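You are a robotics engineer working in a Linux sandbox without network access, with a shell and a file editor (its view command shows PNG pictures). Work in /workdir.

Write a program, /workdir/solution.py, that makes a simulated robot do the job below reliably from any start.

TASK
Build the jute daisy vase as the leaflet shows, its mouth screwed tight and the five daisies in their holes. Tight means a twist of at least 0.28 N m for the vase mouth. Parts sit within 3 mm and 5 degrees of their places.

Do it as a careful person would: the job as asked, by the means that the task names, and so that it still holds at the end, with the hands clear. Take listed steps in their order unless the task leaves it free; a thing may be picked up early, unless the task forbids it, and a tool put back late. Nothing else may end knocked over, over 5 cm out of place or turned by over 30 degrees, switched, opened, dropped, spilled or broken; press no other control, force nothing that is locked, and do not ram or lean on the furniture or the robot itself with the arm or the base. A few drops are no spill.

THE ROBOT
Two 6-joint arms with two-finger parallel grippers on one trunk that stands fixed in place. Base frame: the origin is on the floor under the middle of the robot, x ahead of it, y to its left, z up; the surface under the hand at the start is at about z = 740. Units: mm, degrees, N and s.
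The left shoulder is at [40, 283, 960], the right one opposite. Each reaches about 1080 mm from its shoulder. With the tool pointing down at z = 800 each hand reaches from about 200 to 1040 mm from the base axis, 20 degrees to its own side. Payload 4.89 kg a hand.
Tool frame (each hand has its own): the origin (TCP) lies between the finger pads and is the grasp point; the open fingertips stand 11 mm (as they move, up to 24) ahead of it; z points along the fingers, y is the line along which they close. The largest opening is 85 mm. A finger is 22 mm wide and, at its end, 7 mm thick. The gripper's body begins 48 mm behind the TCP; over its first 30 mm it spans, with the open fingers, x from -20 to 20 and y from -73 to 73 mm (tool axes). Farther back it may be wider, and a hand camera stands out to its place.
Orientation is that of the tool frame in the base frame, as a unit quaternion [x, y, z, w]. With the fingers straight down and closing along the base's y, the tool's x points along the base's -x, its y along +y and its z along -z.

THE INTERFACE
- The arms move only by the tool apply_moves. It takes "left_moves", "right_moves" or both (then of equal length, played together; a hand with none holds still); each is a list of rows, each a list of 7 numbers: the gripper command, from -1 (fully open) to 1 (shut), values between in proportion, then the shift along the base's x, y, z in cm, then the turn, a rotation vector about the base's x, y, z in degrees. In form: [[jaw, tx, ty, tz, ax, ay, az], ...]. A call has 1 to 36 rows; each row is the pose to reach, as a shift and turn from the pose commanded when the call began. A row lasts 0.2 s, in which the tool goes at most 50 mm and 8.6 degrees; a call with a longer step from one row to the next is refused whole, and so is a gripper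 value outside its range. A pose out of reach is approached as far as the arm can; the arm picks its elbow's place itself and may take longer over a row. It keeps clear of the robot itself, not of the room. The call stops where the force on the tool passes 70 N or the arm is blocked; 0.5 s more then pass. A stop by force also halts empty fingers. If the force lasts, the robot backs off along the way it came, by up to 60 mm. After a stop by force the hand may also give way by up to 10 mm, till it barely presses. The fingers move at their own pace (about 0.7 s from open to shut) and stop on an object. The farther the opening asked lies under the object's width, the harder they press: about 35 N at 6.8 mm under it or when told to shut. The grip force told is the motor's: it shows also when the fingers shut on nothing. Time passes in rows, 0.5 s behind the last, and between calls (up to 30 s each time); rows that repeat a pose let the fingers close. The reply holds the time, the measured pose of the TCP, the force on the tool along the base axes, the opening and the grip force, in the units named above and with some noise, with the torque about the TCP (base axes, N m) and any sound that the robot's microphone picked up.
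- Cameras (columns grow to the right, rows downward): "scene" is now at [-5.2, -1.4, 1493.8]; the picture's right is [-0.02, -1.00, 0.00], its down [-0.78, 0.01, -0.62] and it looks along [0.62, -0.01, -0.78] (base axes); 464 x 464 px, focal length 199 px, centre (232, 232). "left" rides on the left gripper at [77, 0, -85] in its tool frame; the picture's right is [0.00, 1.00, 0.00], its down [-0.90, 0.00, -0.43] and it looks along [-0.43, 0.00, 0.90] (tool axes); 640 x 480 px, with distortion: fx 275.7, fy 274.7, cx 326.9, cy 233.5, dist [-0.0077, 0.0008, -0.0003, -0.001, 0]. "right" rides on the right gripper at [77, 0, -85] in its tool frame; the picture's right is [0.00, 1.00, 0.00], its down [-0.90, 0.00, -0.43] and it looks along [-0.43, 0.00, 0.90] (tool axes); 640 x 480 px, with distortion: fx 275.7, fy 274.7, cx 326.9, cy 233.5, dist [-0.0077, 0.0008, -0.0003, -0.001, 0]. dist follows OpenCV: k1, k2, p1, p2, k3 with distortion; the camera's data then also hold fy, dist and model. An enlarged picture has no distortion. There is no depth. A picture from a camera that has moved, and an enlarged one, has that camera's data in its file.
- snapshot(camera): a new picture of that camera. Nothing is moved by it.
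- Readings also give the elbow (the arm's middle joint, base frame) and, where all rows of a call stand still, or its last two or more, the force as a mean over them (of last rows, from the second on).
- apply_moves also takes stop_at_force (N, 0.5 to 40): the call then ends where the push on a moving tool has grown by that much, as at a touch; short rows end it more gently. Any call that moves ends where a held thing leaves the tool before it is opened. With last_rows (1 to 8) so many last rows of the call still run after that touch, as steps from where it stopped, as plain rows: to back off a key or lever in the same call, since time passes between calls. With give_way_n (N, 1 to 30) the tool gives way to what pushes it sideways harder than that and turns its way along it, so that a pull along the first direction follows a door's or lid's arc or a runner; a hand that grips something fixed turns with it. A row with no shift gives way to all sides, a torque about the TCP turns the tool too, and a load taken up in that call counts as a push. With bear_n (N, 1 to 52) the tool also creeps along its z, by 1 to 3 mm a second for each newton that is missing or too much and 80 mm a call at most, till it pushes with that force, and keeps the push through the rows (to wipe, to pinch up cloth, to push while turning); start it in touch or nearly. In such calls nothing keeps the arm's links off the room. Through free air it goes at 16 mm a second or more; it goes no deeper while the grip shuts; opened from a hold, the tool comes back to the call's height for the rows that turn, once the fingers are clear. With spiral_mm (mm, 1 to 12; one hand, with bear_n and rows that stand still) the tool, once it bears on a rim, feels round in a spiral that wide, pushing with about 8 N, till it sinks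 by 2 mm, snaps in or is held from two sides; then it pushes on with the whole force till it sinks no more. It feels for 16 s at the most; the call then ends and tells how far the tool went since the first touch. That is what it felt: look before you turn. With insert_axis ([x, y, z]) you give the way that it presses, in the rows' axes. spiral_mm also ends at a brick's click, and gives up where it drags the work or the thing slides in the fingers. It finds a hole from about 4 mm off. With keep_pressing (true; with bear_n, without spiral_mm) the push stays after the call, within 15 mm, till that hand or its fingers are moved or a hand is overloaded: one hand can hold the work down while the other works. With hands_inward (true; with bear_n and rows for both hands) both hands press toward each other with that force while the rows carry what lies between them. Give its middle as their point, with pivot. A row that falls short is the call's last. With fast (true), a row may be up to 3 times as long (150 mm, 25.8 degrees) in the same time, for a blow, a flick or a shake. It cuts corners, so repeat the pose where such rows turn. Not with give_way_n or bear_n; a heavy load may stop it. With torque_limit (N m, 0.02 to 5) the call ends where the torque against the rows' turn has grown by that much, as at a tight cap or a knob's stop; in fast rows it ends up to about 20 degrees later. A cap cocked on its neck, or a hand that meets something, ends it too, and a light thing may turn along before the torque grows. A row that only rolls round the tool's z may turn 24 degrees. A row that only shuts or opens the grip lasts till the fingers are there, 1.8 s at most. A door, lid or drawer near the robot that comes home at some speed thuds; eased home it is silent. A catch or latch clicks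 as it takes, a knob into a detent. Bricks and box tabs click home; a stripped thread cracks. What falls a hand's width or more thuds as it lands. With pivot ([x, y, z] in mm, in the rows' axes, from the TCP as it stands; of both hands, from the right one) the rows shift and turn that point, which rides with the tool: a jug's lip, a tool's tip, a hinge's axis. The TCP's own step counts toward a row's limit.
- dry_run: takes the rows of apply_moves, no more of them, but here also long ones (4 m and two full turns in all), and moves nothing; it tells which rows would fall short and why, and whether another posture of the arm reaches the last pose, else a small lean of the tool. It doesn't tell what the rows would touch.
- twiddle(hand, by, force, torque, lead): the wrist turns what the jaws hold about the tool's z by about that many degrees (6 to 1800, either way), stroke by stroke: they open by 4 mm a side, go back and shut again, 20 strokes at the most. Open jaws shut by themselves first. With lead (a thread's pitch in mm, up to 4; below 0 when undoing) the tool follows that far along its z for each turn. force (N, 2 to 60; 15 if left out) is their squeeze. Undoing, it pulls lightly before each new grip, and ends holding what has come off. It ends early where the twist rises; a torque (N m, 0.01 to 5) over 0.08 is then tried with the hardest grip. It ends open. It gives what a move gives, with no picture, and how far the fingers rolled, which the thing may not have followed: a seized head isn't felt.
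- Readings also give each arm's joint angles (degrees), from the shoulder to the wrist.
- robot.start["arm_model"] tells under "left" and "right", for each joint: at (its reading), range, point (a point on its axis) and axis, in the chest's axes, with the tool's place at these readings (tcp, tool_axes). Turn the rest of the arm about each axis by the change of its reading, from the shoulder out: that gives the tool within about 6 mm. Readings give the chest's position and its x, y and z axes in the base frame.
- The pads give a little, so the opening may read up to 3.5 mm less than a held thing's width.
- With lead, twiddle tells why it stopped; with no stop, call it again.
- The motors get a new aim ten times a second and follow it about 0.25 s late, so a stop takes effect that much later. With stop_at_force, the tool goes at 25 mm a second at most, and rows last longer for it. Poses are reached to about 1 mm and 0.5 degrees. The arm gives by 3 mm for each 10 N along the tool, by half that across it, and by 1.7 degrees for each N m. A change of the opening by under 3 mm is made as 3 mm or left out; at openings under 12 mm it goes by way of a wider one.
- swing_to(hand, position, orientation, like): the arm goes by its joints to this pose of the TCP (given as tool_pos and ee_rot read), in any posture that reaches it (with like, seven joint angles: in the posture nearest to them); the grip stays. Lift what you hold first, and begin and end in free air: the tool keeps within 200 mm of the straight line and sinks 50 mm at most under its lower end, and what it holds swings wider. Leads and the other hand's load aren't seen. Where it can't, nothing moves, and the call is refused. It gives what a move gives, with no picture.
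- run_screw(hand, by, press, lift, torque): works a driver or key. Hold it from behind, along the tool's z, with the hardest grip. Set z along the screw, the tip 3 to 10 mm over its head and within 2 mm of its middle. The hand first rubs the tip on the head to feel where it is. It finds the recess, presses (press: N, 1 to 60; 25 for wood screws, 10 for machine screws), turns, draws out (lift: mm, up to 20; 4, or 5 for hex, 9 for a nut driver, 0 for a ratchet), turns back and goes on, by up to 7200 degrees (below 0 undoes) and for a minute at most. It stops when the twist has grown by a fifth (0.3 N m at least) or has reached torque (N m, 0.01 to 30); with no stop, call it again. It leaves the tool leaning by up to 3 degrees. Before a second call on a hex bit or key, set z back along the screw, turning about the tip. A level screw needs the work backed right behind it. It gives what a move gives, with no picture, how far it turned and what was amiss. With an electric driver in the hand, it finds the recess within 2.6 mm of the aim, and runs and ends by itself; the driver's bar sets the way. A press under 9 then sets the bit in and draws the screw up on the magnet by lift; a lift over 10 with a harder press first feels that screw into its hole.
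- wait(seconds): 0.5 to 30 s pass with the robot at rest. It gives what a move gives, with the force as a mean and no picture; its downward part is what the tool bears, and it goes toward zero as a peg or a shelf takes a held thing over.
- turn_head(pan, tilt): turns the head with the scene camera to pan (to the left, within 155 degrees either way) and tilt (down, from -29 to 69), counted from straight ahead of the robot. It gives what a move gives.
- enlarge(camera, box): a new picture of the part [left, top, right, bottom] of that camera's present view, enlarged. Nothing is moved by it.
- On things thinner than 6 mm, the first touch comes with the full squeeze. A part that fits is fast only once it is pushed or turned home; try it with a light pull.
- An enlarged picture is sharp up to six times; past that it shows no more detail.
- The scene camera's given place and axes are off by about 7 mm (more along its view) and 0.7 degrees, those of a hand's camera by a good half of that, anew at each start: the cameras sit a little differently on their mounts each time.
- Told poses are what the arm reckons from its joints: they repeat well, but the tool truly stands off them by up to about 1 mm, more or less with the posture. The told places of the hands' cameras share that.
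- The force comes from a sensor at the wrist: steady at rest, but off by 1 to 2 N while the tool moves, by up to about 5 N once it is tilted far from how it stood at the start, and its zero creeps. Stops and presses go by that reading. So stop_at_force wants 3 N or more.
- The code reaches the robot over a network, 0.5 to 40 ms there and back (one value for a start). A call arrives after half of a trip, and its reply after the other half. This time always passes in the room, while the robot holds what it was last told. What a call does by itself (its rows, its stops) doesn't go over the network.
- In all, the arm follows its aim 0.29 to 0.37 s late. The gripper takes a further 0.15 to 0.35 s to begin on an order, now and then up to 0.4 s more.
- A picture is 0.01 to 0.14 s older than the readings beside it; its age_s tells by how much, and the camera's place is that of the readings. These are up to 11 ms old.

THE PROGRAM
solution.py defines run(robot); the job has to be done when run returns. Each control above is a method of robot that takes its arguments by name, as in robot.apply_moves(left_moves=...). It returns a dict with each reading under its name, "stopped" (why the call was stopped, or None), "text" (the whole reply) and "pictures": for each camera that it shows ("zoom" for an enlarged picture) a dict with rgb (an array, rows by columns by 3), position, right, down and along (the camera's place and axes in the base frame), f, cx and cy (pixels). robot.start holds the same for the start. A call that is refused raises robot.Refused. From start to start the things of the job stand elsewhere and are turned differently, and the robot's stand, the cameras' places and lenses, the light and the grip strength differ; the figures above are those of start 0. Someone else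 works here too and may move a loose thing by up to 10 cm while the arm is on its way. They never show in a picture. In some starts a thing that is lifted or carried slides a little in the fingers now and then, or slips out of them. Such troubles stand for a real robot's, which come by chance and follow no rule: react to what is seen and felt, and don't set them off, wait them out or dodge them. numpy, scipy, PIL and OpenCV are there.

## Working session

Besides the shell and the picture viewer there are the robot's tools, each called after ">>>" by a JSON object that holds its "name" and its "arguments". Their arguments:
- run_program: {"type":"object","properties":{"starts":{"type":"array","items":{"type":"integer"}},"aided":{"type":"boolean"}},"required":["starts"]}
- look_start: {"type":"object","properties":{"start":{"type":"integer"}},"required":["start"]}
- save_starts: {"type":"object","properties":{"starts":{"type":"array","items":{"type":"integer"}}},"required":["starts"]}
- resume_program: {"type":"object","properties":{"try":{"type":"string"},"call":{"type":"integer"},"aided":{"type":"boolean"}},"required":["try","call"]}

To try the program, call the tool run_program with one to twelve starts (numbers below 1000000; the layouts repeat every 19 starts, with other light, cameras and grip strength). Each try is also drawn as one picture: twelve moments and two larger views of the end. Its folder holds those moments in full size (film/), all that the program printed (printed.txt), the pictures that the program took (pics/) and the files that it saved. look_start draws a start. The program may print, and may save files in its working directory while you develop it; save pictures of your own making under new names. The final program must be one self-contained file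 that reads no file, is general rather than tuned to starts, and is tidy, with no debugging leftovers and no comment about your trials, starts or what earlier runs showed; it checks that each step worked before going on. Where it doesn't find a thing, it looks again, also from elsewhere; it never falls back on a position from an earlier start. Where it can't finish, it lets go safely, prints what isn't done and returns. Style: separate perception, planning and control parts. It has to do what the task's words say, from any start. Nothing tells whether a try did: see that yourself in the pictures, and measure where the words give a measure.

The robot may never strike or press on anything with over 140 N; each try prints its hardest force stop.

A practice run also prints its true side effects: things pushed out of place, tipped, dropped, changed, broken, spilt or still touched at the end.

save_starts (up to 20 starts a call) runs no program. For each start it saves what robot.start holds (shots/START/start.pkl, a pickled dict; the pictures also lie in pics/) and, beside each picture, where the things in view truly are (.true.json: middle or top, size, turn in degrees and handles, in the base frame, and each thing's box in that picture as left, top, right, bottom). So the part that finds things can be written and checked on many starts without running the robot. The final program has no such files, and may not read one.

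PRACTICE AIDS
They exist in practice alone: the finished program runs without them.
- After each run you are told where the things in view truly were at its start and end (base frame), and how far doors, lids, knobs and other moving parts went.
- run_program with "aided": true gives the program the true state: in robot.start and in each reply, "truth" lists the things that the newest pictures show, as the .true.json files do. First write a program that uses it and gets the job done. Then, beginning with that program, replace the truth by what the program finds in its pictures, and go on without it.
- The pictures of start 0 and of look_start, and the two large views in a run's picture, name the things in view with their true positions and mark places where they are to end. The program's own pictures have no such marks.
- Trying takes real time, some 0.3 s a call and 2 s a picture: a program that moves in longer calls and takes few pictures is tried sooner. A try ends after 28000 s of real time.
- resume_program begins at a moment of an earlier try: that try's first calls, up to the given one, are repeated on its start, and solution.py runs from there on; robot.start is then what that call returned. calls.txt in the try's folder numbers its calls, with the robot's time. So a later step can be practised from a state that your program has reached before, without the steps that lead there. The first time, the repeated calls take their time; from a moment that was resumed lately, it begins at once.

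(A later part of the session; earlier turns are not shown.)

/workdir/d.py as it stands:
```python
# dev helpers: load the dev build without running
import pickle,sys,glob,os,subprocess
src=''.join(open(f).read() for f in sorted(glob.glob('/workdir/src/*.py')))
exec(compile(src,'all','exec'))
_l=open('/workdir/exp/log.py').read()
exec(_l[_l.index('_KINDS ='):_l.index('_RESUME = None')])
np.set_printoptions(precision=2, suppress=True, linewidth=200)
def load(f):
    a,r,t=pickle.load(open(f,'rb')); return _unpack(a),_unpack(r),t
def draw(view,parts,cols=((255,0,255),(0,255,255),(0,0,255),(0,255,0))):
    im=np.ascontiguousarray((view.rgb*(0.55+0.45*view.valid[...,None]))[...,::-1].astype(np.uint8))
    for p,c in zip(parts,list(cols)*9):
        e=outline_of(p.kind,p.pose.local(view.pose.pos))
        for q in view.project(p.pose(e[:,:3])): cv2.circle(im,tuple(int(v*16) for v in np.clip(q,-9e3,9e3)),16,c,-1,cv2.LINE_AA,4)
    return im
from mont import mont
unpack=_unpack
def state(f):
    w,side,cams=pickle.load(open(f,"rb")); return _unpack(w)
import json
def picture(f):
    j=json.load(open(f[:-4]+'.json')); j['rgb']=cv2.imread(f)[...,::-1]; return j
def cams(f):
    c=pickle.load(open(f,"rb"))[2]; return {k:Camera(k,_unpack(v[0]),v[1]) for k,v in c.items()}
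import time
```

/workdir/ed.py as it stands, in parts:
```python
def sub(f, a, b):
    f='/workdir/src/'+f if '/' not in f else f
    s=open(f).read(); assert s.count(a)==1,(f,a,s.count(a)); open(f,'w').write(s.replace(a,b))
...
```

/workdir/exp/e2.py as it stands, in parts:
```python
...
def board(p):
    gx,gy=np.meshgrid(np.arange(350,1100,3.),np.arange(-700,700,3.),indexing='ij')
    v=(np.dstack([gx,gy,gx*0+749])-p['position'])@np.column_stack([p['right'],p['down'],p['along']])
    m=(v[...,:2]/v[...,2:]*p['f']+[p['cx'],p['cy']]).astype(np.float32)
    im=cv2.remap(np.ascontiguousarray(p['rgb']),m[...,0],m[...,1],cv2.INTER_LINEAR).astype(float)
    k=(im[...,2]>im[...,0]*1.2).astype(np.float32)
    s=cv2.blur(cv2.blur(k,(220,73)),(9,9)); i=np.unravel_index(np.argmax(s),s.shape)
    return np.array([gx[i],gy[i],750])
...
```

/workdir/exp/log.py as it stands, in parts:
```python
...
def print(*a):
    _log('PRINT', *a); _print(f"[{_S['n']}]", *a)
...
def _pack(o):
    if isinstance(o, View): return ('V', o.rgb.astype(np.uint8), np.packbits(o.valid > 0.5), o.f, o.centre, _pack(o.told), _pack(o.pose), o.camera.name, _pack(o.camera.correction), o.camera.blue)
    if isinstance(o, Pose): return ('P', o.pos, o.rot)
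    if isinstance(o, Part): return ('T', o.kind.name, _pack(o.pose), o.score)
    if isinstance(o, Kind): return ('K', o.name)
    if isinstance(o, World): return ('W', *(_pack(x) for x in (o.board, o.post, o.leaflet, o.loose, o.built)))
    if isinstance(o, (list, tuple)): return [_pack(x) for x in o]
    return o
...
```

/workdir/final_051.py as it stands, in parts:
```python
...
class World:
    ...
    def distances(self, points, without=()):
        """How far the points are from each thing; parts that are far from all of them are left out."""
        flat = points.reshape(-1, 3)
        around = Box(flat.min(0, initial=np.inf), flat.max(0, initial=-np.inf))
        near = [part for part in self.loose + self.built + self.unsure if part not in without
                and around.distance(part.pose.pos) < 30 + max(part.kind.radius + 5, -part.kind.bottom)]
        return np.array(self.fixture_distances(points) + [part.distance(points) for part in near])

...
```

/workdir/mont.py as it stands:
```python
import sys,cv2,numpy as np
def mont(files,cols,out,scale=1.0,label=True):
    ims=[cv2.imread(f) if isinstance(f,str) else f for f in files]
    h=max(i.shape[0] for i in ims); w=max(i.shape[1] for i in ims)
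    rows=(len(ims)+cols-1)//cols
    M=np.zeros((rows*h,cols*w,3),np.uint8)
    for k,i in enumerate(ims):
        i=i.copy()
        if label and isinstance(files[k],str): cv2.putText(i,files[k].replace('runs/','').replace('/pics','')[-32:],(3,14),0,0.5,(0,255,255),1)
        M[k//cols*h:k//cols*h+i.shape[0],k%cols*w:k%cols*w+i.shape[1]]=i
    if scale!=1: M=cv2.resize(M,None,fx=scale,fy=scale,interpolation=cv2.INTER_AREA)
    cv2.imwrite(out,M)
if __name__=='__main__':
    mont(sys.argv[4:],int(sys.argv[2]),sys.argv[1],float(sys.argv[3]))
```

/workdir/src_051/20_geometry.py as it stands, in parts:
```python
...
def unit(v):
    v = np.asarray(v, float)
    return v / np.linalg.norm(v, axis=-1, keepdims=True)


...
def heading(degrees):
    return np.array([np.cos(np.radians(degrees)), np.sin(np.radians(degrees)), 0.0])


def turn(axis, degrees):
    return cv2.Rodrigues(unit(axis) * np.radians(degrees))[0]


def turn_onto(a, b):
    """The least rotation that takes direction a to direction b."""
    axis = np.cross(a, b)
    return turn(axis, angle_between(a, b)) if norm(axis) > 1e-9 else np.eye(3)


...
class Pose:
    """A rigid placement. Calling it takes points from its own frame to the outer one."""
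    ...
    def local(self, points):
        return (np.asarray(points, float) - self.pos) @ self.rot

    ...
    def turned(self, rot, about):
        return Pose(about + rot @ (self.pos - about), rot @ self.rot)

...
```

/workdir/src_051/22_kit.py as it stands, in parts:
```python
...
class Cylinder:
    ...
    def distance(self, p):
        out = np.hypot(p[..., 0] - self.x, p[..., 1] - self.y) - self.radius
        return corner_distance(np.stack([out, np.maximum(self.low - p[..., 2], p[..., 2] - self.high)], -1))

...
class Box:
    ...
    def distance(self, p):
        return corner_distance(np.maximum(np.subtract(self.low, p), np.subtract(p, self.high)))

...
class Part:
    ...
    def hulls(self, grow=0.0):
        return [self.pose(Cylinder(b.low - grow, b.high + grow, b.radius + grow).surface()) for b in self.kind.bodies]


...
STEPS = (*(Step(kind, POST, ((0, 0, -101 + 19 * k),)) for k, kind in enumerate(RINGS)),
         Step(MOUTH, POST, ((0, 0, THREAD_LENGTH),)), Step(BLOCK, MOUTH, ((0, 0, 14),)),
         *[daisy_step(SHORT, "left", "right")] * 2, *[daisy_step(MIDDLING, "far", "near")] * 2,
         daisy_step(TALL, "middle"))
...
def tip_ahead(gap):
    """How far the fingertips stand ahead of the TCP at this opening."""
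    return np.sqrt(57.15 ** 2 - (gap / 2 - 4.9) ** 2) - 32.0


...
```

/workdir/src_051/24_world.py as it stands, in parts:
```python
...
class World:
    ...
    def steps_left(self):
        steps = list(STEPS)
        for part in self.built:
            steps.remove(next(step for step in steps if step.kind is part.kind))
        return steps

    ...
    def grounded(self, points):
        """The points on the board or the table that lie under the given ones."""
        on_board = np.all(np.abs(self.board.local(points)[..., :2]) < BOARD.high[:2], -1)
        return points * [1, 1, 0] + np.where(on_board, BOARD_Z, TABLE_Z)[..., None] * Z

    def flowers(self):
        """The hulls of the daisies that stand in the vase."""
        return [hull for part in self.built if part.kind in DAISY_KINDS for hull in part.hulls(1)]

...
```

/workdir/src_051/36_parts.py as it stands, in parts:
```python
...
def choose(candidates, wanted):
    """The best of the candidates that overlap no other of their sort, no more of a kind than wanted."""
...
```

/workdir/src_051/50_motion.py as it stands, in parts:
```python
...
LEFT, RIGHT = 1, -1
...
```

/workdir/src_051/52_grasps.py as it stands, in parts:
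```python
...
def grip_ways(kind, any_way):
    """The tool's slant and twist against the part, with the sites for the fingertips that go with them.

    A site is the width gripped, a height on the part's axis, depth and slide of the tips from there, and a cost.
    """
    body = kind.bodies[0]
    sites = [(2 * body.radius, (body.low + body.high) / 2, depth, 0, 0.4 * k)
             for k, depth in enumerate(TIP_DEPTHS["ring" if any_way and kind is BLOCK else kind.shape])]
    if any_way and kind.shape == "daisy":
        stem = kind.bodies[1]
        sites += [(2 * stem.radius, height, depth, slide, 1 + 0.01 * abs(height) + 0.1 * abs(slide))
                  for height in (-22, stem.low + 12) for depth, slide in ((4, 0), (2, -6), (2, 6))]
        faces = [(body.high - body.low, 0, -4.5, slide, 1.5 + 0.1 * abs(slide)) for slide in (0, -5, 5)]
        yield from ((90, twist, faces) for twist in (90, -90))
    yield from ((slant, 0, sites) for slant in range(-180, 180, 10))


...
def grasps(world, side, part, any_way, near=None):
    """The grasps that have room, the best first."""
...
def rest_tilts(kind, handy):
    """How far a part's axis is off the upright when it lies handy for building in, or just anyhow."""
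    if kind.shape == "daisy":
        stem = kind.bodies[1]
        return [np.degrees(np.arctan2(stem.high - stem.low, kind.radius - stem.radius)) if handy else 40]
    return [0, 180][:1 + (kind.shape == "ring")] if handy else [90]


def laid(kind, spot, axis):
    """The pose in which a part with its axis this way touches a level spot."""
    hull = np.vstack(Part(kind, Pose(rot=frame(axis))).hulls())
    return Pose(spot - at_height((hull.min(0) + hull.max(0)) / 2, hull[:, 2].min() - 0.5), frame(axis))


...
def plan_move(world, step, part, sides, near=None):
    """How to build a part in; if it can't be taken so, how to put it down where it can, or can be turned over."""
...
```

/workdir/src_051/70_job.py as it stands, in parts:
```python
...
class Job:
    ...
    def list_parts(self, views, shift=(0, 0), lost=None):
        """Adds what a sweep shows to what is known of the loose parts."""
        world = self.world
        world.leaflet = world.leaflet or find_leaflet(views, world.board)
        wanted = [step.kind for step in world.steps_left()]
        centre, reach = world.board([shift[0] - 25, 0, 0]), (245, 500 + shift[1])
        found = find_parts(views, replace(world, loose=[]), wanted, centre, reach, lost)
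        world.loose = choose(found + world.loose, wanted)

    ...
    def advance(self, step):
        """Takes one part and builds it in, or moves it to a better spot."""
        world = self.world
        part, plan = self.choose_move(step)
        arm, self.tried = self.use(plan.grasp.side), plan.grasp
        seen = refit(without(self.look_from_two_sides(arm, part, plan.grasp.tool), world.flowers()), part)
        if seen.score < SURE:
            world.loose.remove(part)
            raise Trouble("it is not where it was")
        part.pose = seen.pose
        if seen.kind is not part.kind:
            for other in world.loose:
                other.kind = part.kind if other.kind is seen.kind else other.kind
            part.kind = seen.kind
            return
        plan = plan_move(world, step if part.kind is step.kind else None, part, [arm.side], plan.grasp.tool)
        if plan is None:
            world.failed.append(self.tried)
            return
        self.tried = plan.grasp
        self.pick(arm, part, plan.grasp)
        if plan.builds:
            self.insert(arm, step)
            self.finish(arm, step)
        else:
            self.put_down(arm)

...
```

```bash
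cd /workdir && export OMP_NUM_THREADS=1 && cat > t_room.py <<'E'
from d import *
w=state('runs/052_start1006/s397.pkl')
p=w.loose[0]; print(p.kind.name,p.pose.pos,p.pose.axis, 'leaflet',w.leaflet.pos, w.board.pos)
rng=np.random.default_rng(0)
base=p.pose
for side in (LEFT,RIGHT):
  for anyw in (False,True):
    g=grasps(w,side,p,anyw)
    print(side,anyw,len(g),[(x.slant,x.width,round(x.cost,1),np.round(p.pose.local(x.tool(tip_ahead(x.width)*Z)),0).tolist()) for x in g[:6]])
for k in range(12):
    p.pose=Pose(base.pos+rng.normal(0,1.0,3), turn(unit(rng.normal(size=3)),rng.normal(0,1.0))@base.rot)
    pl=plan_move(w,STEPS[-1],p,[LEFT,RIGHT])
    print(k,p.pose.pos-base.pos,'tip z',round(p.pose(p.kind.bottom*Z)[2],1),None if pl is None else (pl.builds,pl.grasp.side,pl.grasp.slant,pl.grasp.width,round(pl.grasp.cost,1)))
E
python t_room.py
```

```text
tall pink daisy [834.65 -12.86 768.66] [0.75 0.63 0.18] leaflet [962.39  57.98 740.  ] [774.96  55.74 749.  ]
1 False 0 []
1 True 0 []
-1 False 0 []
-1 True 8 [(80, 4.6, np.float64(5.7), [1.0, 3.0, -81.0]), (80, 4.6, np.float64(5.8), [0.0, 1.0, -93.0]), (80, 4.6, np.float64(6.8), [1.0, 3.0, -81.0]), (-80, 4.6, np.float64(6.9), [1.0, 3.0, -81.0]), (80, 4.6, np.float64(6.9), [0.0, 1.0, -93.0]), (-80, 4.6, np.float64(7.0), [0.0, 1.0, -93.0])]
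0 [ 0.13 -0.13  0.64] tip z 749.6 None
1 [ 0.95 -0.7  -1.27] tip z 749.2 None
2 [-1.25 -0.73 -0.54] tip z 749.9 None
3 [ 1.37 -0.67  0.35] tip z 751.6 (False, -1, 80, 4.6, np.float64(4.8))
4 [-0.46  0.22 -1.01] tip z 749.5 None
5 [ 0.36 -0.65 -0.13] tip z 751.2 (False, -1, 80, 4.6, np.float64(5.1))
6 [1.35 0.78 0.26] tip z 752.4 (False, -1, 80, 4.6, np.float64(4.2))
7 [ 1.32  0.36 -1.21] tip z 749.5 None
8 [ 0.43  0.7  -1.18] tip z 749.5 None
9 [-0.5   0.33 -0.26] tip z 750.3 (False, -1, 80, 4.6, np.float64(6.0))
10 [0.05 0.68 1.  ] tip z 750.7 (False, -1, 80, 4.6, np.float64(5.5))
11 [0.94 0.05 2.  ] tip z 754.0 (False, -1, 80, 4.6, np.float64(3.5))
```

```bash
cd /workdir && cat src/36_parts.py
```

```text
# ======================================================================================
# Perception: finding the loose parts
# ======================================================================================

COARSE_TO_FINE = (7, 5, 3.5, 2.5, 1.5, 1)
FAINT, SURE, CLEAR = 0.35, 0.45, 0.58    # scores of a fit


def best_of(parts, default=None):
    return max(parts, key=lambda part: part.score, default=default)


def tint_miss(views, part):
    """How unlike its kind's colour the top of a round part looks, in standard deviations; 0 if it isn't upright."""
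    kind = part.kind
    if part.pose.axis[2] < 0.75:
        return 0.0
    radius = {"ring": (kind.radius + 12.3) / 2, "mouth": 27.6, "block": 11}[kind.shape]
    points = part.pose([radius * heading(a) + kind.top * Z for a in range(0, 360, 20)])
    tints = [np.median(view.camera.tint(view.sample(view.rgb, points[seen]), kind.tint, 218), 0)
             for view in views for seen in [view.sees(points)] if seen.mean() > 0.5]
    spread = [0.06 + 0.1 * abs(kind.tint[0] - 0.2), 0.07, 0.25]
    return float(np.median(norm((np.array(tints) - kind.tint) / spread))) if tints else 9.0


def peaks(scores, apart, least):
    rows, cols = np.nonzero((scores == ndimage.maximum_filter(scores, apart)) & (scores > least))
    return sorted(zip(rows, cols), key=lambda at: -scores[at])


def round_spots(views, world, centre, reach):
    """Places that edges run round on all sides, the clearest first."""
    step = 1.25
    grid = plane_grid(at_height(centre, BOARD_Z + 16), np.add(reach, 35), step)
    total, count = np.zeros(grid.shape[:2], complex), np.zeros(grid.shape[:2])
    for view in views:
        flat = cv2.GaussianBlur(np.log(view.sample(view.rgb, grid) + 20), (0, 0), 1.0)
        twice = np.sum((np.gradient(flat, axis=0) + 1j * np.gradient(flat, axis=1)) ** 2, 2)
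        seen = cv2.erode(view.sees(grid).astype(np.uint8), np.ones((7, 7)))
        total, count = total + seen * twice / (np.abs(twice) + 0.04 ** 2), count + seen
    total /= np.maximum(count, 1)
    cells = plane_grid(np.zeros(3), (30, 30), step)
    bearing, away = np.arctan2(cells[..., 1], cells[..., 0]), norm(cells)
    sectors = []
    for k in range(6):
        mask = (away > 12) & (away < 31) & (np.floor(bearing / np.pi * 3) % 6 == k)
        sectors.append(sum(cv2.filter2D(layer, -1, mask * wave(2 * bearing) / mask.sum())
                           for layer, wave in ((total.real.copy(), np.cos), (total.imag.copy(), np.sin))))
    scores = np.sort(sectors, 0)[:4].mean(0) * (np.min(world.fixture_distances(grid), 0) > 5)
    return [grid[at] for at in peaks(scores, 25, 0.06)[:22]]


def resting_poses(world, kind, spot):
    """The ways in which a round part may stand at a spot: level, or leaning off the board's edge."""
    local = world.board.local(spot)
    beyond = np.abs(local[:2]) - BOARD.high[:2]
    side = np.argmax(beyond)
    outward = world.board.rot[:, side] * np.sign(local[side])
    if beyond[side] < 8:
        yield Pose(at_height(spot, BOARD_Z - kind.bottom))
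    if beyond[side] > 12:
        yield Pose(at_height(spot, TABLE_Z - kind.bottom))
    if -6 < beyond[side] < 32:
        for lean in (11, 23):
            yield Pose(at_height(spot, TABLE_Z + 5.5 - kind.bottom), turn(np.cross(Z, outward), lean))


def turned_over(kind, pose):
    """The other pose in which a round part's first body fills the same room."""
    return pose @ Pose((kind.bodies[0].low + kind.bodies[0].high) * Z, turn(X, 180))


def spun_onto_holes(views, pose):
    """The block's pose, turned about its axis so that the holes lie on dark spots, and how clearly they show."""
    facing = [view for view in views if angle_between(view.pose.pos - pose(BLOCK.top * Z), pose.axis) < 72]
    if not facing:
        return pose, 0.0
    options = [pose @ Pose(rot=turn(Z, spin)) for spin in range(-45, 45, 3)]
    holes = np.array([option([[*at, BLOCK.top] for at in HOLES.values()]) for option in options])
    greys = [cv2.GaussianBlur(view.rgb.mean(2), (0, 0), 1.0 / max(view.pixel_size(pose.pos), 0.1)) for view in facing]
    shades = seen_mean(facing, greys, holes)[:, 1:].mean(1) + 5
    return options[np.argmin(shades)], np.log(np.median(shades) / shades.min()) - 0.2


def fit_round(views, kind, start):
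    """A round part near the start, which may be the other way up."""
    if kind is BLOCK:
        rough = fit_part(views, replace(BLOCK, bores=()), start, [5, 5, 2, 4, 4, 0], COARSE_TO_FINE[:4]).pose
        ways = [spun_onto_holes(views, way) for way in (rough, turned_over(kind, rough))]
        return fit_part(views, kind, max(ways, key=lambda way: way[1])[0], [2, 2, 2, 3, 3, 5], COARSE_TO_FINE[3:])
    starts = [start, turned_over(kind, start)]
    if kind is not MOUTH:
        starts = [max(starts, key=lambda pose: pose.axis[2])]
    return best_of(fit_part(views, kind, pose, [5, 5, 2, 4, 4, 0], COARSE_TO_FINE) for pose in starts)


def showing(views, point, most=4):
    """The views that show a point best."""
    return sorted((view for view in views if view.sees(point[None])[0]), key=lambda v: norm(v.pose.pos - point))[:most]


def round_candidates(views, world, kinds, centre, reach):
    for spot in round_spots(views, world, centre, reach):
        near = showing(views, spot)
        for kind in kinds if len(near) > 1 else ():
            for start in resting_poses(world, kind, spot):
                if tint_miss(near, Part(kind, start)) < 4.5:
                    part = fit_round(near, kind, start)
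                    part.score -= 0.1 * max(tint_miss(near, part) - 1.2, 0)
                    yield part


@per_picture
def edge_field(view):
    """For each pixel, the edges close by: the cosine and sine of twice their direction, and their strength."""
    level = cv2.GaussianBlur(np.log(view.rgb + 20), (0, 0), 1.0)
    twice = np.sum((np.gradient(level, axis=1) + 1j * np.gradient(level, axis=0)) ** 2, 2)
    twice /= np.abs(twice) + 0.04 ** 2
    return cv2.GaussianBlur(np.dstack([twice.real, twice.imag, np.abs(twice)]).astype(np.float32), (0, 0), 1.5)


def rim_match(views, kind, centres, axis):
    """How well the rims of a round part lie along edges in the views, for each of some centres."""
    body, rot = kind.bodies[0], frame(axis)
    outward = np.array([heading(a) for a in range(0, 360, 20)] * 2) @ rot.T
    ends = np.repeat([1, -1], 18)[:, None] * axis
    points = centres[:, None] + (body.radius - body.bevel) * outward + (body.high - body.low) / 2 * ends
    total, count = 0, 0
    for view in views:
        pixels, sight = view.project(points), view.pose.pos - points
        along = unit(view.project(points + np.cross(axis, outward)) - pixels + 1e-9) @ [1, 1j]
        shown = ((np.sum(sight * ends, -1) > 0) | (np.sum(sight * outward, -1) > 0)) * view.read(view.valid, pixels)
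        match = -np.real(view.read(edge_field(view), pixels)[..., :2] @ [1, -1j] * along ** 2)
        total, count = total + (shown * match).sum(1), count + shown.sum(1)
    return total / np.maximum(count, 60)


def toppled_candidates(views, world, kind, centre, reach):
    """Fits of a round part that may lie at any tilt, where there are edges that nothing known explains."""
    body = kind.bodies[0]
    bare = without(views, world.fixture_hulls() + [hull for part in world.loose for hull in part.hulls(1)])
    spots = world.grounded(plane_grid(centre, reach, 4.0).reshape(-1, 3))
    spots = spots[world.distances(spots + 22 * Z)[1:].min(0) > 6]
    busy = [cv2.GaussianBlur(edge_field(view)[..., 2] * view.valid, (0, 0), 12) for view in bare]
    spots = spots[np.argsort(-seen_mean(views, busy, spots + 25 * Z, 2))[:3000]]
    tries = []
    for tilt, count in ((0, 1), (22, 6), (45, 12), (68, 16), (90, 24)):
        slope = np.radians(tilt)
        rise = body.radius * np.sin(slope) + (body.high - body.low) / 2 * np.cos(slope)
        yaws = np.arange(0, 180 if tilt == 90 else 360, 360 / count)
        for yaw, lift in product(yaws, (0, 9, 18) if tilt < 30 else (0,)):
            axis, centres = turn(Z, yaw) @ turn(Y, tilt) @ Z, spots + (rise + lift) * Z
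            matches = rim_match(views, kind, centres, axis)
            tries += [(matches[k], centres[k], axis) for k in np.argsort(-matches)[:12]]
    tried = []
    for _, middle, axis in sorted(tries, key=lambda entry: -entry[0]):
        near = showing(views, middle)
        if len(tried) < 24 and len(near) > 1 and sum(norm(middle - other) < 30 for other in tried) < 4:
            tried.append(middle)
            start = Pose(middle - (body.low + body.high) / 2 * axis, frame(axis))
            part = fit_round(near, kind, fit_round(near, kind, start).pose)
            yield Part(kind, part.pose, part.score - 0.2)


@per_picture
def likeness(view, wanted=None):
    """For each pixel, how much it has the wanted tint, or without one, the green of a stem."""
    tint = view.camera.tint(cv2.GaussianBlur(view.rgb, (0, 0), 0.8), wanted).astype(np.float32)
    if wanted is None:
        return np.clip(np.minimum(0.30 - tint[..., 0], -0.15 - tint[..., 1]) / 0.2, 0, 1)
    spread = [0.06 + 0.22 * abs(wanted[0] - 0.2), 0.09, 0.8]
    return np.exp(-np.sum(((tint - wanted) / spread) ** 2, -1) / 2).astype(np.float32)


def thin_greens(view, width):
    """The green of stems, without faintly green areas that are wider than so many pixels."""
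    green = likeness(view)
    around = np.minimum(cv2.morphologyEx(green, cv2.MORPH_OPEN, np.ones((width, width))), 0.7)
    return np.maximum(green - around, 0) / (1 - around)


def stem_lines(views, world, centre, reach):
    """The ends of the straight runs of points that are green in the views."""
    images = [thin_greens(view, int(np.clip(20 / view.pixel_size(centre), 15, 99))) for view in views]
    grid = plane_grid(centre, reach, 2.0).reshape(-1, 3)
    layers = (grid + z * Z for z in np.arange(-8, 100, 2.0))
    points = np.vstack([layer[seen_mean(views, images, layer, 2) > 0.45] for layer in layers])
    points = points[world.distance(points) > -1]
    if len(points) == 0:
        return
    points = points[np.argsort(-seen_mean(views, images, points, 2))[:5000]]
    weights = seen_mean(views, images, points, 2) ** 4
    rng = np.random.default_rng(0)
    for _ in range(12):
        if len(points) < 10:
            return
        firsts = points[rng.choice(len(points), 200, p=weights / weights.sum())]
        apart = norm(firsts[:, None] - points)
        seconds = points[np.argmax(((apart > 12) & (apart < 50)) * weights * rng.random(apart.shape), 1)]
        runs = []
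        for first, way in zip(firsts, unit(seconds - firsts + 1e-6)):
            on_line = np.nonzero(norm(np.cross(points - first, way)) < 2.8)[0]
            on_line = on_line[np.argsort(points[on_line] @ way)]
            runs += np.split(on_line, np.nonzero(np.diff(points[on_line] @ way) > 7)[0] + 1)
        run = points[max(runs, key=lambda indices: weights[indices].sum())]
        middle = run.mean(0)
        way = np.linalg.svd(run - middle, full_matrices=False)[2][0]
        low, high = np.percentile((run - middle) @ way, [1, 99])
        if high - low > 12:
            yield middle + low * way, middle + high * way
        along = np.clip((points - middle) @ way, low - 6, high + 6)
        rest = norm(points - middle - along[:, None] * way) > 8
        points, weights = points[rest], weights[rest]


def daisy_match(views, kind, heads, ups):
    """How well the colours in the views suit a daisy at each of the given heads and directions."""
    across = unit(np.cross(ups, [0.3, 0.5, 0.8]))
    around = np.array([heading(a) for a in range(0, 360, 30)])
    rim = (kind.radius - 1.8) * (around[:, :1] * across[:, None] + around[:, 1:2] * np.cross(ups, across)[:, None])
    petals = heads[:, None] + rim + np.resize([3, -3], (12, 1)) * ups[:, None]
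    depths = np.append(np.linspace(-9, kind.bottom + 2.5, 12), kind.bottom - np.array([2.5, 5]))
    stems = heads[:, None] + depths[:, None] * ups[:, None]
    green, weight = 0, 0
    for view in views:
        sight = unit(view.pose.pos - stems)
        behind = np.sum((heads[:, None] - stems) * sight, -1) > 0
        hidden = behind & (norm(np.cross(heads[:, None] - stems, sight)) < kind.radius)
        shown = view.sees(stems) & ~hidden
        green, weight = green + shown * view.sample(likeness(view), stems), weight + shown
    stem = (green[:, :12].sum(1) + 1.5) / (weight[:, :12].sum(1) + 3)
    overrun = green[:, 12:].sum(1) / np.maximum(weight[:, 12:].sum(1), 2)
    head = seen_mean(views, [likeness(view, kind.tint) for view in views], petals, 2).mean(1)
    return np.sqrt(head * np.maximum(stem - 0.2 * overrun, 0))


def settle_daisy(views, kind, start, spread=4.0):
    """The pose near the start whose colours suit a daisy best."""
    rng = np.random.default_rng(0)
    ends = np.array([start.pos, start(kind.bottom * Z)])
    for size in spread * np.array([1, 0.8, 0.6, 0.4, 0.25]):
        slide = rng.normal(0, size, (200, 1, 1)) * start.axis
        tries = ends + rng.normal(0, size, (200, 2, 3)) * 0.7 + slide
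        scores = daisy_match(views, kind, tries[:, 0], unit(tries[:, 0] - tries[:, 1]))
        ends = tries[np.argsort(scores)[-10:]].mean(0)
    return Part(kind, Pose(ends[0], frame(ends[0] - ends[1])), scores.max())


def sunk_in(kind, depth):
    """What shows of a daisy that has so much of its stem in a hole."""
    head, stem = kind.bodies
    return replace(kind, bodies=(head, replace(stem, low=stem.low + depth)))


def fit_daisy(views, kind, start, sunk=0.0, spread=4.0):
    """The daisy near the start; so much of its stem may be sunk in a hole."""
    shown = sunk_in(kind, sunk)
    rough = settle_daisy(views, shown, start, spread)
    if rough.score < 0.3:
        return Part(kind, rough.pose, 0.0)
    fine = fit_part(views, shown, rough.pose, [2, 2, 2, 3, 3, 0], COARSE_TO_FINE[2:])
    match = daisy_match(views, shown, fine.pose.pos[None], fine.pose.axis[None])[0]
    return Part(kind, fine.pose, np.sqrt(fine.score * match))


def daisy_candidates(views, world, kinds, centre, reach):
    starts = [(kind, Pose(world.board([*hole, RACK.high[2] - RACK_HOLE_DEPTH - kind.bottom])), RACK_HOLE_DEPTH)
              for hole in RACK_HOLES for kind in kinds]
    for ends in stem_lines(views, world, centre, reach):
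        for (tip, neck), kind in product((ends, ends[::-1]), kinds):
            up = unit(neck - tip)
            heads = [tip - up * (kind.bottom + 1), neck + 6 * up]
            if norm(heads[0] - tip) > norm(heads[1] - tip) - 15:
                starts += [(kind, Pose(head, frame(up)), 0) for head in heads[:1 + (norm(heads[0] - heads[1]) > 6)]]
    for kind, start, sunk in starts:
        near = showing(views, start.pos, 5)
        if len(near) > 1 and daisy_match(near, kind, start.pos[None], start.axis[None])[0] > 0.1:
            seen = fit_daisy(near, kind, start, sunk, 1.5 if sunk else 4.0)
            yield seen
            if FAINT < seen.score < CLEAR and not sunk:
                yield fit_daisy(near, kind, seen.pose, spread=6.5)


def choose(candidates, wanted):
    """The best of the candidates that overlap no other of their sort, no more of a kind than wanted."""
    wanted, chosen = list(wanted), []
    for part in sorted(candidates, key=lambda p: -p.score):
        core = part.pose([0 * Z, 0.6 * part.kind.bottom * Z])
        alike = [other for other in chosen if (other.kind in DAISY_KINDS) == (part.kind in DAISY_KINDS)]
        if part.score >= FAINT and part.kind in wanted and all(other.distance(core).min() > 1.5 for other in alike):
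            wanted.remove(part.kind)
            chosen.append(part)
    return chosen


def without(views, hulls):
    """Copies of the views in which the given things are blanked out."""
    copies = [view.seen_from(view.pose) for view in views]
    for view, hull in product(copies, hulls):
        view.hide(hull)
    return copies


def find_parts(views, world, wanted, centre, reach, lost):
    """Those of the wanted kinds that the views show within reach of the centre. One of a lost kind may lie anyhow."""
    rounds = [kind for kind in ROUND_KINDS if kind in wanted]
    daisies = [kind for kind in DAISY_KINDS if kind in wanted]
    post = world.post.pose(Cylinder(-POST_HEIGHT + 20, 0, 15).surface())
    views = without(views, [post, *(hull for part in world.built for hull in part.hulls())])
    found = choose(round_candidates(views, world, rounds, centre, reach), wanted) if rounds else []
    no_green_ring = without(views, [part.hulls(2)[0] for part in found if part.kind is RINGS[0]])
    found += choose(daisy_candidates(no_green_ring, replace(world, loose=found), daisies, centre, reach), wanted)
    clear = [part for part in found if part.score > CLEAR]
    if lost in rounds and all(part.kind is not lost for part in clear):
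        found = choose([*found, *toppled_candidates(views, replace(world, loose=clear), lost, centre, reach)], wanted)
    return found
```

```bash
cd /workdir && export OMP_NUM_THREADS=1 && cat > t_room2.py <<'E'
# random lying daisies near the vase: how often is there no plan?
from d import *
seed=int(sys.argv[1]); N=int(sys.argv[2])
rng=np.random.default_rng(seed)
states=sorted(glob.glob('runs/050_start*'))
def last_state(run,n):
    for f in sorted(glob.glob(run+'/s*.pkl')):
        w=state(f)
        if len(w.built)==n: return w
res=[]
while len(res)<N:
    run=states[rng.integers(len(states))]; n=int(rng.choice([8,10,11,11]))
    w=last_state(run,n); step=w.steps_left()[0]; kind=step.kind
    w.loose=[]
    for _ in range(1000):
        r=rng.uniform(60,170); spot=w.grounded((w.board.pos+r*heading(rng.uniform(0,360)))[None])[0]
        axis=turn(Z,rng.uniform(0,360))@turn(Y,rest_tilts(kind,True)[0])@Z
        pose=laid(kind,spot,axis); p=Part(kind,pose,0.7)
        pts=np.vstack(p.hulls()); g=w.grounded(pts)[:,2]
        if w.distance(pts).min()>-0.1 and g.min()==g.max(): break
    true=pose
    p.pose=Pose(true.pos+rng.normal(0,0.8,3)-0.4*Z, turn(unit(rng.normal(size=3)),rng.normal(0,1.0))@true.rot)
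    if 'rested' in globals(): p=rested(w,p)
    w.loose=[p]
    t=time.time(); pl=plan_move(w,step,p,[LEFT,RIGHT])
    res.append(pl is not None)
    print(run[-3:],kind.name[:5],'head',np.round(w.board.local(true.pos)),'tip',np.round(w.board.local(true(kind.bottom*Z))),None if pl is None else (pl.builds,pl.grasp.side,pl.grasp.slant,pl.grasp.width,round(float(pl.grasp.cost),1)),round(time.time()-t,1),flush=True)
print('planned',sum(res),'of',len(res))
E
(python t_room2.py 1 70 > /tmp/a1.txt & python t_room2.py 2 70 > /tmp/a2.txt; wait); grep -h "None\|planned" /tmp/a1.txt /tmp/a2.txt
```

```text
planned 70 of 70
planned 70 of 70
```

```bash
cd /workdir && export OMP_NUM_THREADS=1 && cat src/38_close.py && cat src/20_geometry.py | sed -n 1,95p
```

```text
# ======================================================================================
# Perception: close looks at one part
# ======================================================================================

FINE = (3, 2, 1.2, 0.8, 0.5)


def refit(views, part):
    """A loose part, fitted anew near where it was seen. A ring may prove to be another one."""
    if part.kind.shape == "daisy":
        upright = part.pose.axis[2] > 0.95
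        return fit_daisy(views, part.kind, part.pose, RACK_HOLE_DEPTH if upright else 0.0, 2.5)
    kinds = RINGS if part.kind in RINGS else [part.kind]
    return best_of(fit_closely(views, kind, part.pose) for kind in kinds)


def fit_closely(views, kind, start):
    rough = fit_round(views, kind, start)
    fine = fit_part(views, kind, rough.pose, [1, 1, 1, 2, 2, 2 * (kind is BLOCK)], FINE[2:])
    fine.score -= 0.1 * max(tint_miss(views, fine) - 3, 0)
    return fine


def is_there(view, part):
    """Whether a view shows a part where it was measured."""
    return fit_part([view], part.kind, part.pose, [0.7, 0.7, 0.7, 1, 1, 1], FINE[1:]).score > 0.2


def fit_base(view, base):
    """The post's top or the mouth, fitted sideways in one view."""
    above = {"post": -8, "mouth": 0}[base.kind.shape]
    return fit_part([view], base.kind, base.pose, [1.5, 1.5, 0, 0, 0, 0], (3, *FINE), above=above)


def block_offset(view, block):
    """How far, across its line of sight, a view shows the block from where it is thought to be."""
    axes = frame(block.pose.pos - view.pose.pos, Z)
    seen = fit_part([view], BLOCK, block.pose, [3, 3, 0, 0, 0, 0], (6, 4, *FINE), axes, above=2)
    return (seen.pose.pos - block.pose.pos) * (seen.score > 0.3)


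def squash_matrix(kind, pose, tool, gap):
    """How the fingers flatten a part, in its own frame."""
    across = tool.rot[:, 1] @ pose.rot
    return np.eye(3) - kind.soft * max(1 - (gap + 0.3) / (2 * kind.radius), 0) * np.outer(across, across)


def fit_held(views, held, tool, gap):
    """A round part in the fingers, which may have slid or swung between the pads."""
    kind, start = held.kind, tool @ held.pose
    axes, squash = frame(start.axis, np.cross(tool.rot[:, 1], start.axis)), squash_matrix(kind, start, tool, gap)
    best = Part(kind, start)
    for swing, (x, z) in product((0, 12, -12, 28, -28), ((0, 0), (0, 7), (6, 0), (-6, 0))):
        pose = start.turned(turn(axes[:, 1], swing), start.pos).shifted(tool.rot @ [x, 0, z])
        seen = fit_part(views, kind, pose, [3, 1, 3, 1.5, 5, 4 * (kind is BLOCK)], (4, *FINE), axes, squash=squash)
        best = seen if seen.score > best.score else best
        if best.score > 0.68:
            break
    return best


def stem_match(view, kind, heads, ups):
    """How green a view is along each of some stems, and not green beside them and past their tips."""
    stems = heads[:, None] + np.linspace(kind.bottom + 2, -10, 14)[:, None] * ups[:, None]
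    aside = 4.2 * unit(np.cross(ups, heads - view.pose.pos))[:, None]
    past = heads[:, None] + (kind.bottom - np.array([1.5, 3.5]))[:, None] * ups[:, None]

    def green(points, unseen):
        shown = view.sees(points)
        return ((shown * view.sample(likeness(view), points)).sum(1) + unseen) / (shown.sum(1) + 1)

    return (0.8 * green(stems, 0.5) + 0.2 * green(stems[:, :2], 0.5) - 0.2 * green(past, 0)
            - 0.25 * (green(stems + aside, 0) + green(stems - aside, 0)))


def fit_held_daisy(views, held, tool, gap, slide, swing):
    """A daisy that is held by its head, and may have slid and swung by so much between the pads."""
    kind, start = held.kind, tool @ held.pose
    slides = plane_grid(np.zeros(3), (slide, slide), 1.5).reshape(-1, 3)[:, [0, 2, 1]] @ tool.rot.T
    roughs = []
    for swings in np.arange(-swing, swing, 1.0).reshape(-1, 6):
        heads = np.tile(start.pos + slides, (len(swings), 1))
        ups = np.repeat([turn(tool.rot[:, 1], angle) @ start.axis for angle in swings], len(slides), 0)
        matches = np.mean([stem_match(view, kind, heads, ups) for view in views], 0) - 0.003 * norm(heads - start.pos)
        best = np.argmax(matches)
        roughs.append(Part(kind, Pose(heads[best], turn_onto(start.axis, ups[best]) @ start.rot), matches[best]))
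    fits = []
    for rough in [Part(kind, start), *sorted(roughs, key=lambda part: -part.score)[:5]]:
        seen = fit_part(views, kind, rough.pose, [2, 2, 2, 2.5, 2.5, 0], FINE,
                        squash=squash_matrix(kind, rough.pose, tool, gap))
        stem = np.mean([stem_match(view, kind, seen.pose.pos[None], seen.pose.axis[None]) for view in views])
        fits.append(Part(kind, seen.pose, (seen.score + stem) / 2))
    tip = start(kind.bottom * Z)
    return max(fits, key=lambda part: part.score - 0.06 * norm(part.pose(kind.bottom * Z) - tip) / slide)


def fit_planted(views, kind, seat, others):
    """A daisy that should stand in its hole, where it can only lean. Other parts may hide some of it."""
    shown, pivot = sunk_in(kind, HOLE_DEPTH), (kind.bottom + HOLE_DEPTH / 2) * Z

    def fit_from(start):
        def outline(eye):
            rows = outline_of(shown, eye + pivot) - np.pad(pivot, (0, 9))
            sight = start(rows[:, None, :3] + unit(eye - rows[:, :3])[:, None] * np.linspace(2, 70, 35)[:, None])
            return rows[np.all([other.distance(sight).min(1) > 1.5 for other in others], 0)]

        pose, score = fit_pose(views, outline, start, [0.2, 0.2, 0.7, 1.2, 1.2, 0], FINE[1:])
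        return Part(kind, pose @ Pose(-pivot), score)

    leans = [turn(X, a) @ turn(Y, b) for a, b in product((-3, 0, 3), repeat=2)]
    return best_of(fit_from(Pose(seat(pivot), lean)) for lean in leans)


def fit_bouquet(views, mouth, block, daisies):
    """Fits the block and its daisies anew, with the views set right by the block. Returns the mouth's pose."""
    hulls = [hull for part in daisies for hull in part.hulls(1.5)]
    seen = fit_part(without(views, hulls), BLOCK, block.pose, [2, 2, 0, 0, 0, 0], (6, 4, *FINE), above=2)
    block.pose = seen.pose if seen.score > 0.3 else block.pose
    for view, bare in zip(views, without(views, hulls)):
        view.pose = view.pose.shifted(-block_offset(bare, block))
    for part in daisies:
        seat = nearest_place(block.pose, part)
        seen = fit_planted(views, part.kind, seat, [other for other in (block, *daisies) if other is not part])
        part.pose, part.score = seen.pose, seen.score
    bare = without(views, [*hulls, block.pose(Cylinder(2, BLOCK.top + 1, BLOCK.radius + 1).surface())])
    start = Pose(at_height(block.pose.pos, mouth.pose.pos[2]))
    return fit_part(bare, replace(MOUTH, bores=MOUTH.bores[:1]), start, [1, 1, 0.3, 0, 0, 0], FINE, above=-4).pose


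def fit_built(views, kind, seat):
    """A round part that should sit in its seat, but may have stuck higher up."""
    spread = [0.3, 0.3, 4, 0.5, 0.5, 0] if kind.shape == "ring" else [1, 1, 4, 1.5, 1.5, 4 * (kind is BLOCK)]
    above = {"ring": 0, "mouth": -4, "block": 2}[kind.shape]
    bare = replace(kind, bores=kind.bores[:1]) if kind is MOUTH else kind
    start = spun_onto_holes(views, seat)[0] if kind is BLOCK else seat
    fits = [fit_part(views, bare, start.shifted(rise * Z), spread, FINE, above=above) for rise in (0, 5, 9, 14)]
    best = max(fits, key=lambda part: part.score - 0.005 * abs(part.pose.pos[2] - seat.pos[2]))
    if kind.shape == "ring":    # by its outline alone, the ring under it may pass for it
        best.score -= 0.2 * max(tint_miss(views, best) - 3, 0)
    return Part(kind, best.pose, best.score)


def sits_in(seen, seat, above=0.0, doubt=0.0):
    """Whether a part was seen in its seat, or at most so far above it. With doubt, a fainter fit will do."""
    off, kind = seat.local(seen.pose.pos), seen.kind
    spin = signed_angle(seat.rot[:, 0], seen.pose.rot[:, 0], Z)
    limits = {"daisy": (0.44, 9, 4, 8), "ring": (0.5, 6, 10, 10)}
    least, aside, high, lean = limits.get(kind.shape, (0.5, 4, 3, 6))
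    return (seen.score > least - doubt and -6 < off[2] < above + high and norm(off[:2]) < aside
            and angle_between(seen.pose.axis, Z) < lean and (kind is not BLOCK or abs(spin) < 3.5))


def fit_caught(views, world, kind):
    """A part that has got caught on the top of the vase, level or cocked."""
    if kind.shape == "daisy":
        top = world.base_of(STEPS[-1]).pose(BLOCK.top * Z)
        fits = daisy_candidates(without(views, world.flowers()), world, [kind], top, (90, 90))
        return best_of((fit for fit in fits if fit.pose.pos[2] > top[2] - 30), Part(kind, Pose(top)))
    top = at_height(world.post.pose.pos, world.vase_top())
    leans = [np.eye(3)] + [turn(heading(yaw), 14) for yaw in range(0, 360, 90)]
    starts = [Pose(top + (rise - kind.bottom) * Z, lean) for rise in (-12, -6, 0) for lean in leans]
    fits = [fit_closely(views, kind, start) for start in starts]
    return best_of((fit for fit in fits if fit.pose.axis[2] > 0), Part(kind, Pose(top)))


def align_scene_camera(view, board, shown):
    """Finds how the head's camera sits off its told place, from where its picture has shown the board."""
    anchor = view.told
    outline = placed_edges(anchor.inverse() @ board, board_outline(board.local(anchor.pos)))
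    start = anchor.turned(turn_onto(board.pos - anchor.pos, shown.pos - anchor.pos), anchor.pos)

    def fit_from(pose):
        return fit_pose([view], lambda eye: outline, pose, [5, 5, 8, 0.8, 0.8, 0.8], (18, 10, 6, 4))

    fits = [fit_from(start @ Pose([x, 0, z])) for x, z in product((-10, 0, 10), range(-45, 46, 15))]
    seen, _ = fit_from(max(fits, key=lambda fit: fit[1])[0])
    view.camera.correction = seen.inverse() @ anchor
    view.pose = view.told @ view.camera.correction


# ======================================================================================
# Geometry
# ======================================================================================

X, Y, Z = np.eye(3)


def unit(v):
    v = np.asarray(v, float)
    return v / np.linalg.norm(v, axis=-1, keepdims=True)


def norm(v):
    return np.linalg.norm(v, axis=-1)


def angle_between(a, b):
    return np.degrees(np.arccos(np.clip(np.sum(unit(a) * unit(b), -1), -1, 1)))


def signed_angle(a, b, axis):
    return np.degrees(np.arctan2(np.cross(a, b) @ axis, a @ b - (a @ axis) * (b @ axis)))


def heading(degrees):
    return np.array([np.cos(np.radians(degrees)), np.sin(np.radians(degrees)), 0.0])


def turn(axis, degrees):
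    return cv2.Rodrigues(unit(axis) * np.radians(degrees))[0]


def turn_onto(a, b):
    """The least rotation that takes direction a to direction b."""
    axis = np.cross(a, b)
    return turn(axis, angle_between(a, b)) if norm(axis) > 1e-9 else np.eye(3)


def rotation_vector(rot):
    return np.degrees(Rotation.from_matrix(rot).as_rotvec())


def turn_between(a, b):
    """The angle between two orientations."""
    return np.degrees(np.arccos(np.clip((np.sum(a * b) - 1) / 2, -1, 1)))


def frame(z, x=None):
    """Axes with the given z, and with x as near to the given one as can be."""
    z = unit(z)
    x = np.asarray(x, float) if x is not None else X if abs(z[0]) < 0.8 else Y
    x = unit(x - z * (x @ z))
    return np.column_stack([x, np.cross(z, x), z])


def at_height(point, z):
    return np.array([point[0], point[1], z])


class Pose:
    """A rigid placement. Calling it takes points from its own frame to the outer one."""

    def __init__(self, pos=(0, 0, 0), rot=np.eye(3)):
        self.pos, self.rot = np.array(pos, float), np.array(rot, float)

    def __call__(self, points):
        return np.asarray(points, float) @ self.rot.T + self.pos

    def __matmul__(self, other):
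        return Pose(self(other.pos), self.rot @ other.rot)

    def local(self, points):
        return (np.asarray(points, float) - self.pos) @ self.rot

    def inverse(self):
        return Pose(-self.pos @ self.rot, self.rot.T)

    def shifted(self, by):
        return Pose(self.pos + by, self.rot)

    def turned(self, rot, about):
        return Pose(about + rot @ (self.pos - about), rot @ self.rot)

    @property
    def axis(self):
        return self.rot[:, 2]


def small_pose(v):
    """A pose from three shifts and three turns."""
    return Pose(v[:3], cv2.Rodrigues(np.radians(np.asarray(v[3:6], float)))[0])
```

```bash
cd /workdir && export OMP_NUM_THREADS=1 && cat ed.py && python - <<'E'
from ed import sub
sub('src/24_world.py','''    def flowers(self):''','''    def settled(self, part):
        """A loose part as seen; a stem's end that seems a little sunk into what it lies on is raised onto it."""
        head, tip = part.pose.pos, part.pose(part.kind.bottom * Z)
        sunk = self.grounded(tip)[2] + part.kind.bodies[-1].radius - tip[2]
        if part.kind.shape != "daisy" or not 0 < sunk < 5:
            return part
        return replace(part, pose=part.pose.turned(turn_onto(tip - head, tip + sunk * Z - head), head))

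    def flowers(self):''')
sub('src/70_job.py','''        world.loose = choose(found + world.loose, wanted)''','''        world.loose = choose([*map(world.settled, found), *world.loose], wanted)''')
sub('src/70_job.py','''        part.pose = seen.pose
        if seen.kind is not part.kind:''','''        part.pose = world.settled(seen).pose
        if seen.kind is not part.kind:''')
sub('src/52_grasps.py','''                  for height in (-22, stem.low + 12) for depth, slide in ((4, 0), (2, -6), (2, 6))]''','''                  for height in np.linspace(-22, stem.low + 12, int(-stem.low / 24))
                  for depth, slide in ((4, 0), (2, -6), (2, 6))]''')
E
cat > t_room.py <<'E'
from d import *
w=state('runs/052_start1006/s397.pkl')
p=w.loose[0]
rng=np.random.default_rng(0)
base=p.pose
for k in range(16):
    p.pose=Pose(base.pos+rng.normal(0,1.3,3), turn(unit(rng.normal(size=3)),rng.normal(0,1.5))@base.rot)
    if k%2: p.pose=w.settled(p).pose
    t=time.time(); pl=plan_move(w,STEPS[-1],p,[LEFT,RIGHT])
    print(k,p.pose.pos-base.pos,'tip z',round(p.pose(p.kind.bottom*Z)[2],1),None if pl is None else (pl.builds,pl.grasp.side,pl.grasp.slant,pl.grasp.width,round(float(pl.grasp.cost),1),np.round(p.pose.local(pl.grasp.tool(tip_ahead(4.6)*Z)))),round(time.time()-t,1))
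E
python t_room.py
```

```text
def sub(f, a, b):
    f='/workdir/src/'+f if '/' not in f else f
    s=open(f).read(); assert s.count(a)==1,(f,a,s.count(a)); open(f,'w').write(s.replace(a,b))
def between(f, a, b, new):
    f='/workdir/src/'+f if '/' not in f else f
    s=open(f).read(); i=s.index(a); j=s.index(b,i) if b else len(s); open(f,'w').write(s[:i]+new+s[j:])
0 [ 0.16 -0.17  0.83] tip z 749.0 (False, -1, 80, 4.6, 3.7, array([  0.,   1., -71.])) 4.6
1 [ 1.23 -0.91 -1.65] tip z 751.2 (False, -1, 80, 4.6, 3.3, array([  0.,   1., -71.])) 4.6
2 [-1.62 -0.95 -0.71] tip z 749.7 (False, -1, 80, 4.6, 3.5, array([  0.,   1., -71.])) 4.5
3 [ 1.78 -0.86  0.46] tip z 752.0 (False, -1, 80, 4.6, 3.1, array([  0.,   1., -71.])) 4.7
4 [-0.6   0.29 -1.31] tip z 749.2 (False, -1, 80, 4.6, 3.7, array([  0.,   1., -71.])) 4.5
5 [ 0.46 -0.85 -0.17] tip z 751.6 (False, -1, 80, 4.6, 3.1, array([  0.,   1., -71.])) 4.5
6 [1.75 1.02 0.34] tip z 753.3 (False, -1, 80, 4.6, 3.0, array([  0.,   1., -71.])) 5.0
7 [ 1.71  0.46 -1.57] tip z 751.2 (False, -1, 80, 4.6, 3.3, array([  0.,   1., -71.])) 4.6
8 [ 0.56  0.9  -1.54] tip z 749.2 (False, -1, 80, 4.6, 3.7, array([  0.,   1., -71.])) 4.4
9 [-0.64  0.43 -0.34] tip z 751.3 (False, -1, 80, 4.6, 3.1, array([  0.,   1., -71.])) 4.7
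10 [0.07 0.89 1.31] tip z 750.5 (False, -1, 80, 4.6, 3.2, array([  0.,   1., -71.])) 5.0
11 [1.22 0.06 2.6 ] tip z 755.3 (False, -1, 80, 4.6, 2.6, array([  1.,   4., -66.])) 5.9
12 [-1.66  0.82  0.76] tip z 751.7 (False, -1, 80, 4.6, 3.0, array([  0.,   1., -71.])) 5.1
13 [ 2.05 -0.56 -0.96] tip z 751.2 (False, -1, 80, 4.6, 3.3, array([  0.,   1., -71.])) 4.6
14 [-1.74 -1.82  0.65] tip z 750.0 (False, -1, 80, 4.6, 3.3, array([  0.,   1., -71.])) 4.9
15 [-1.66 -0.93  0.81] tip z 751.5 (False, -1, 80, 4.6, 3.0, array([  0.,   1., -71.])) 5.0
```

```bash
cd /workdir && export OMP_NUM_THREADS=1 && cat > t_room3.py <<'E'
# random parts in cramped places: how often is there no plan?
from d import *
seed=int(sys.argv[1]); N=int(sys.argv[2])
rng=np.random.default_rng(seed)
states=sorted(glob.glob('runs/050_start*')+glob.glob('runs/049_start*'))
def last_state(run,n):
    for f in sorted(glob.glob(run+'/s*.pkl')):
        w=state(f)
        if len(w.built)==n: return w
res=[]
while len(res)<N:
    run=states[rng.integers(len(states))]; n=int(rng.choice([1,2,4,5,6,7,8,10,11,11]))
    w=last_state(run,n); step=w.steps_left()[0]; kind=step.kind
    w.loose=[]
    for _ in range(100000):
        spot=w.grounded(w.board([rng.uniform(-20,170),rng.uniform(-200,130),0])[None])[0]
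        axis=turn(Z,rng.uniform(0,360))@turn(Y,rest_tilts(kind,True)[0])@Z
        pose=laid(kind,spot,axis); p=Part(kind,pose,0.7)
        pts=np.vstack(p.hulls()); g=w.grounded(pts)[:,2]
        if w.distance(pts).min()>-0.1 and g.min()==g.max() and w.distances(pts)[1:].min()<20: break
    true=pose
    p.pose=Pose(true.pos+rng.normal(0,0.8,3)-0.4*Z, turn(unit(rng.normal(size=3)),rng.normal(0,1.0))@true.rot)
    p=w.settled(p)
    w.loose=[p]
    t=time.time(); pl=plan_move(w,step,p,[LEFT,RIGHT])
    res.append(pl is not None)
    if pl is None: pickle.dump(_pack(w) if '_pack' in globals() else (run,n,p.pose.pos,p.pose.rot),open(f'/tmp/none_{seed}_{len(res)}.pkl','wb'))
    print(len(res),run[-3:],kind.name[:6],'board',np.round(w.board.pos[:2]),'leaf',np.round(w.board.local(w.leaflet.pos)[:2]),'head',np.round(w.board.local(true.pos)),'tip',np.round(w.board.local(true(kind.bottom*Z))),None if pl is None else (pl.builds,pl.grasp.side,pl.grasp.slant,pl.grasp.width,round(float(pl.grasp.cost),1)),round(time.time()-t,1),flush=True)
print('planned',sum(res),'of',len(res))
E
(timeout 560 python t_room3.py 1 90 > /tmp/a1.txt & timeout 560 python t_room3.py 2 90 > /tmp/a2.txt; wait); wc -l /tmp/a1.txt /tmp/a2.txt; grep -h "None\|planned" /tmp/a1.txt /tmp/a2.txt
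```

```text
  33 /tmp/a1.txt
  25 /tmp/a2.txt
  58 total
3 369 short  board [774. 105.] leaf [166. -52.] head [ 31. -74.  16.] tip [ 81. -73.   3.] None 3.7Traceback (most recent call last):
  File "/workdir/t_room3.py", line 28, in <module>
    print(len(res),run[-3:],kind.name[:6],'board',np.round(w.board.pos[:2]),'leaf',np.round(w.board.local(w.leaflet.pos)[:2]),'head',np.round(w.board.local(true.pos)),'tip',np.round(w.board.local(true(kind.bottom*Z))),None if pl is None else (pl.builds,pl.grasp.side,pl.grasp.slant,pl.grasp.width,round(float(pl.grasp.cost),1)),round(time.time()-t,1),flush=True)
                                                                                                          ^^^^^^^^^^^^^
AttributeError: 'NoneType' object has no attribute 'pos'
Traceback (most recent call last):
  File "/workdir/t_room3.py", line 28, in <module>
    print(len(res),run[-3:],kind.name[:6],'board',np.round(w.board.pos[:2]),'leaf',np.round(w.board.local(w.leaflet.pos)[:2]),'head',np.round(w.board.local(true.pos)),'tip',np.round(w.board.local(true(kind.bottom*Z))),None if pl is None else (pl.builds,pl.grasp.side,pl.grasp.slant,pl.grasp.width,round(float(pl.grasp.cost),1)),round(time.time()-t,1),flush=True)
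                                                                                                          ^^^^^^^^^^^^^
AttributeError: 'NoneType' object has no attribute 'pos'
```

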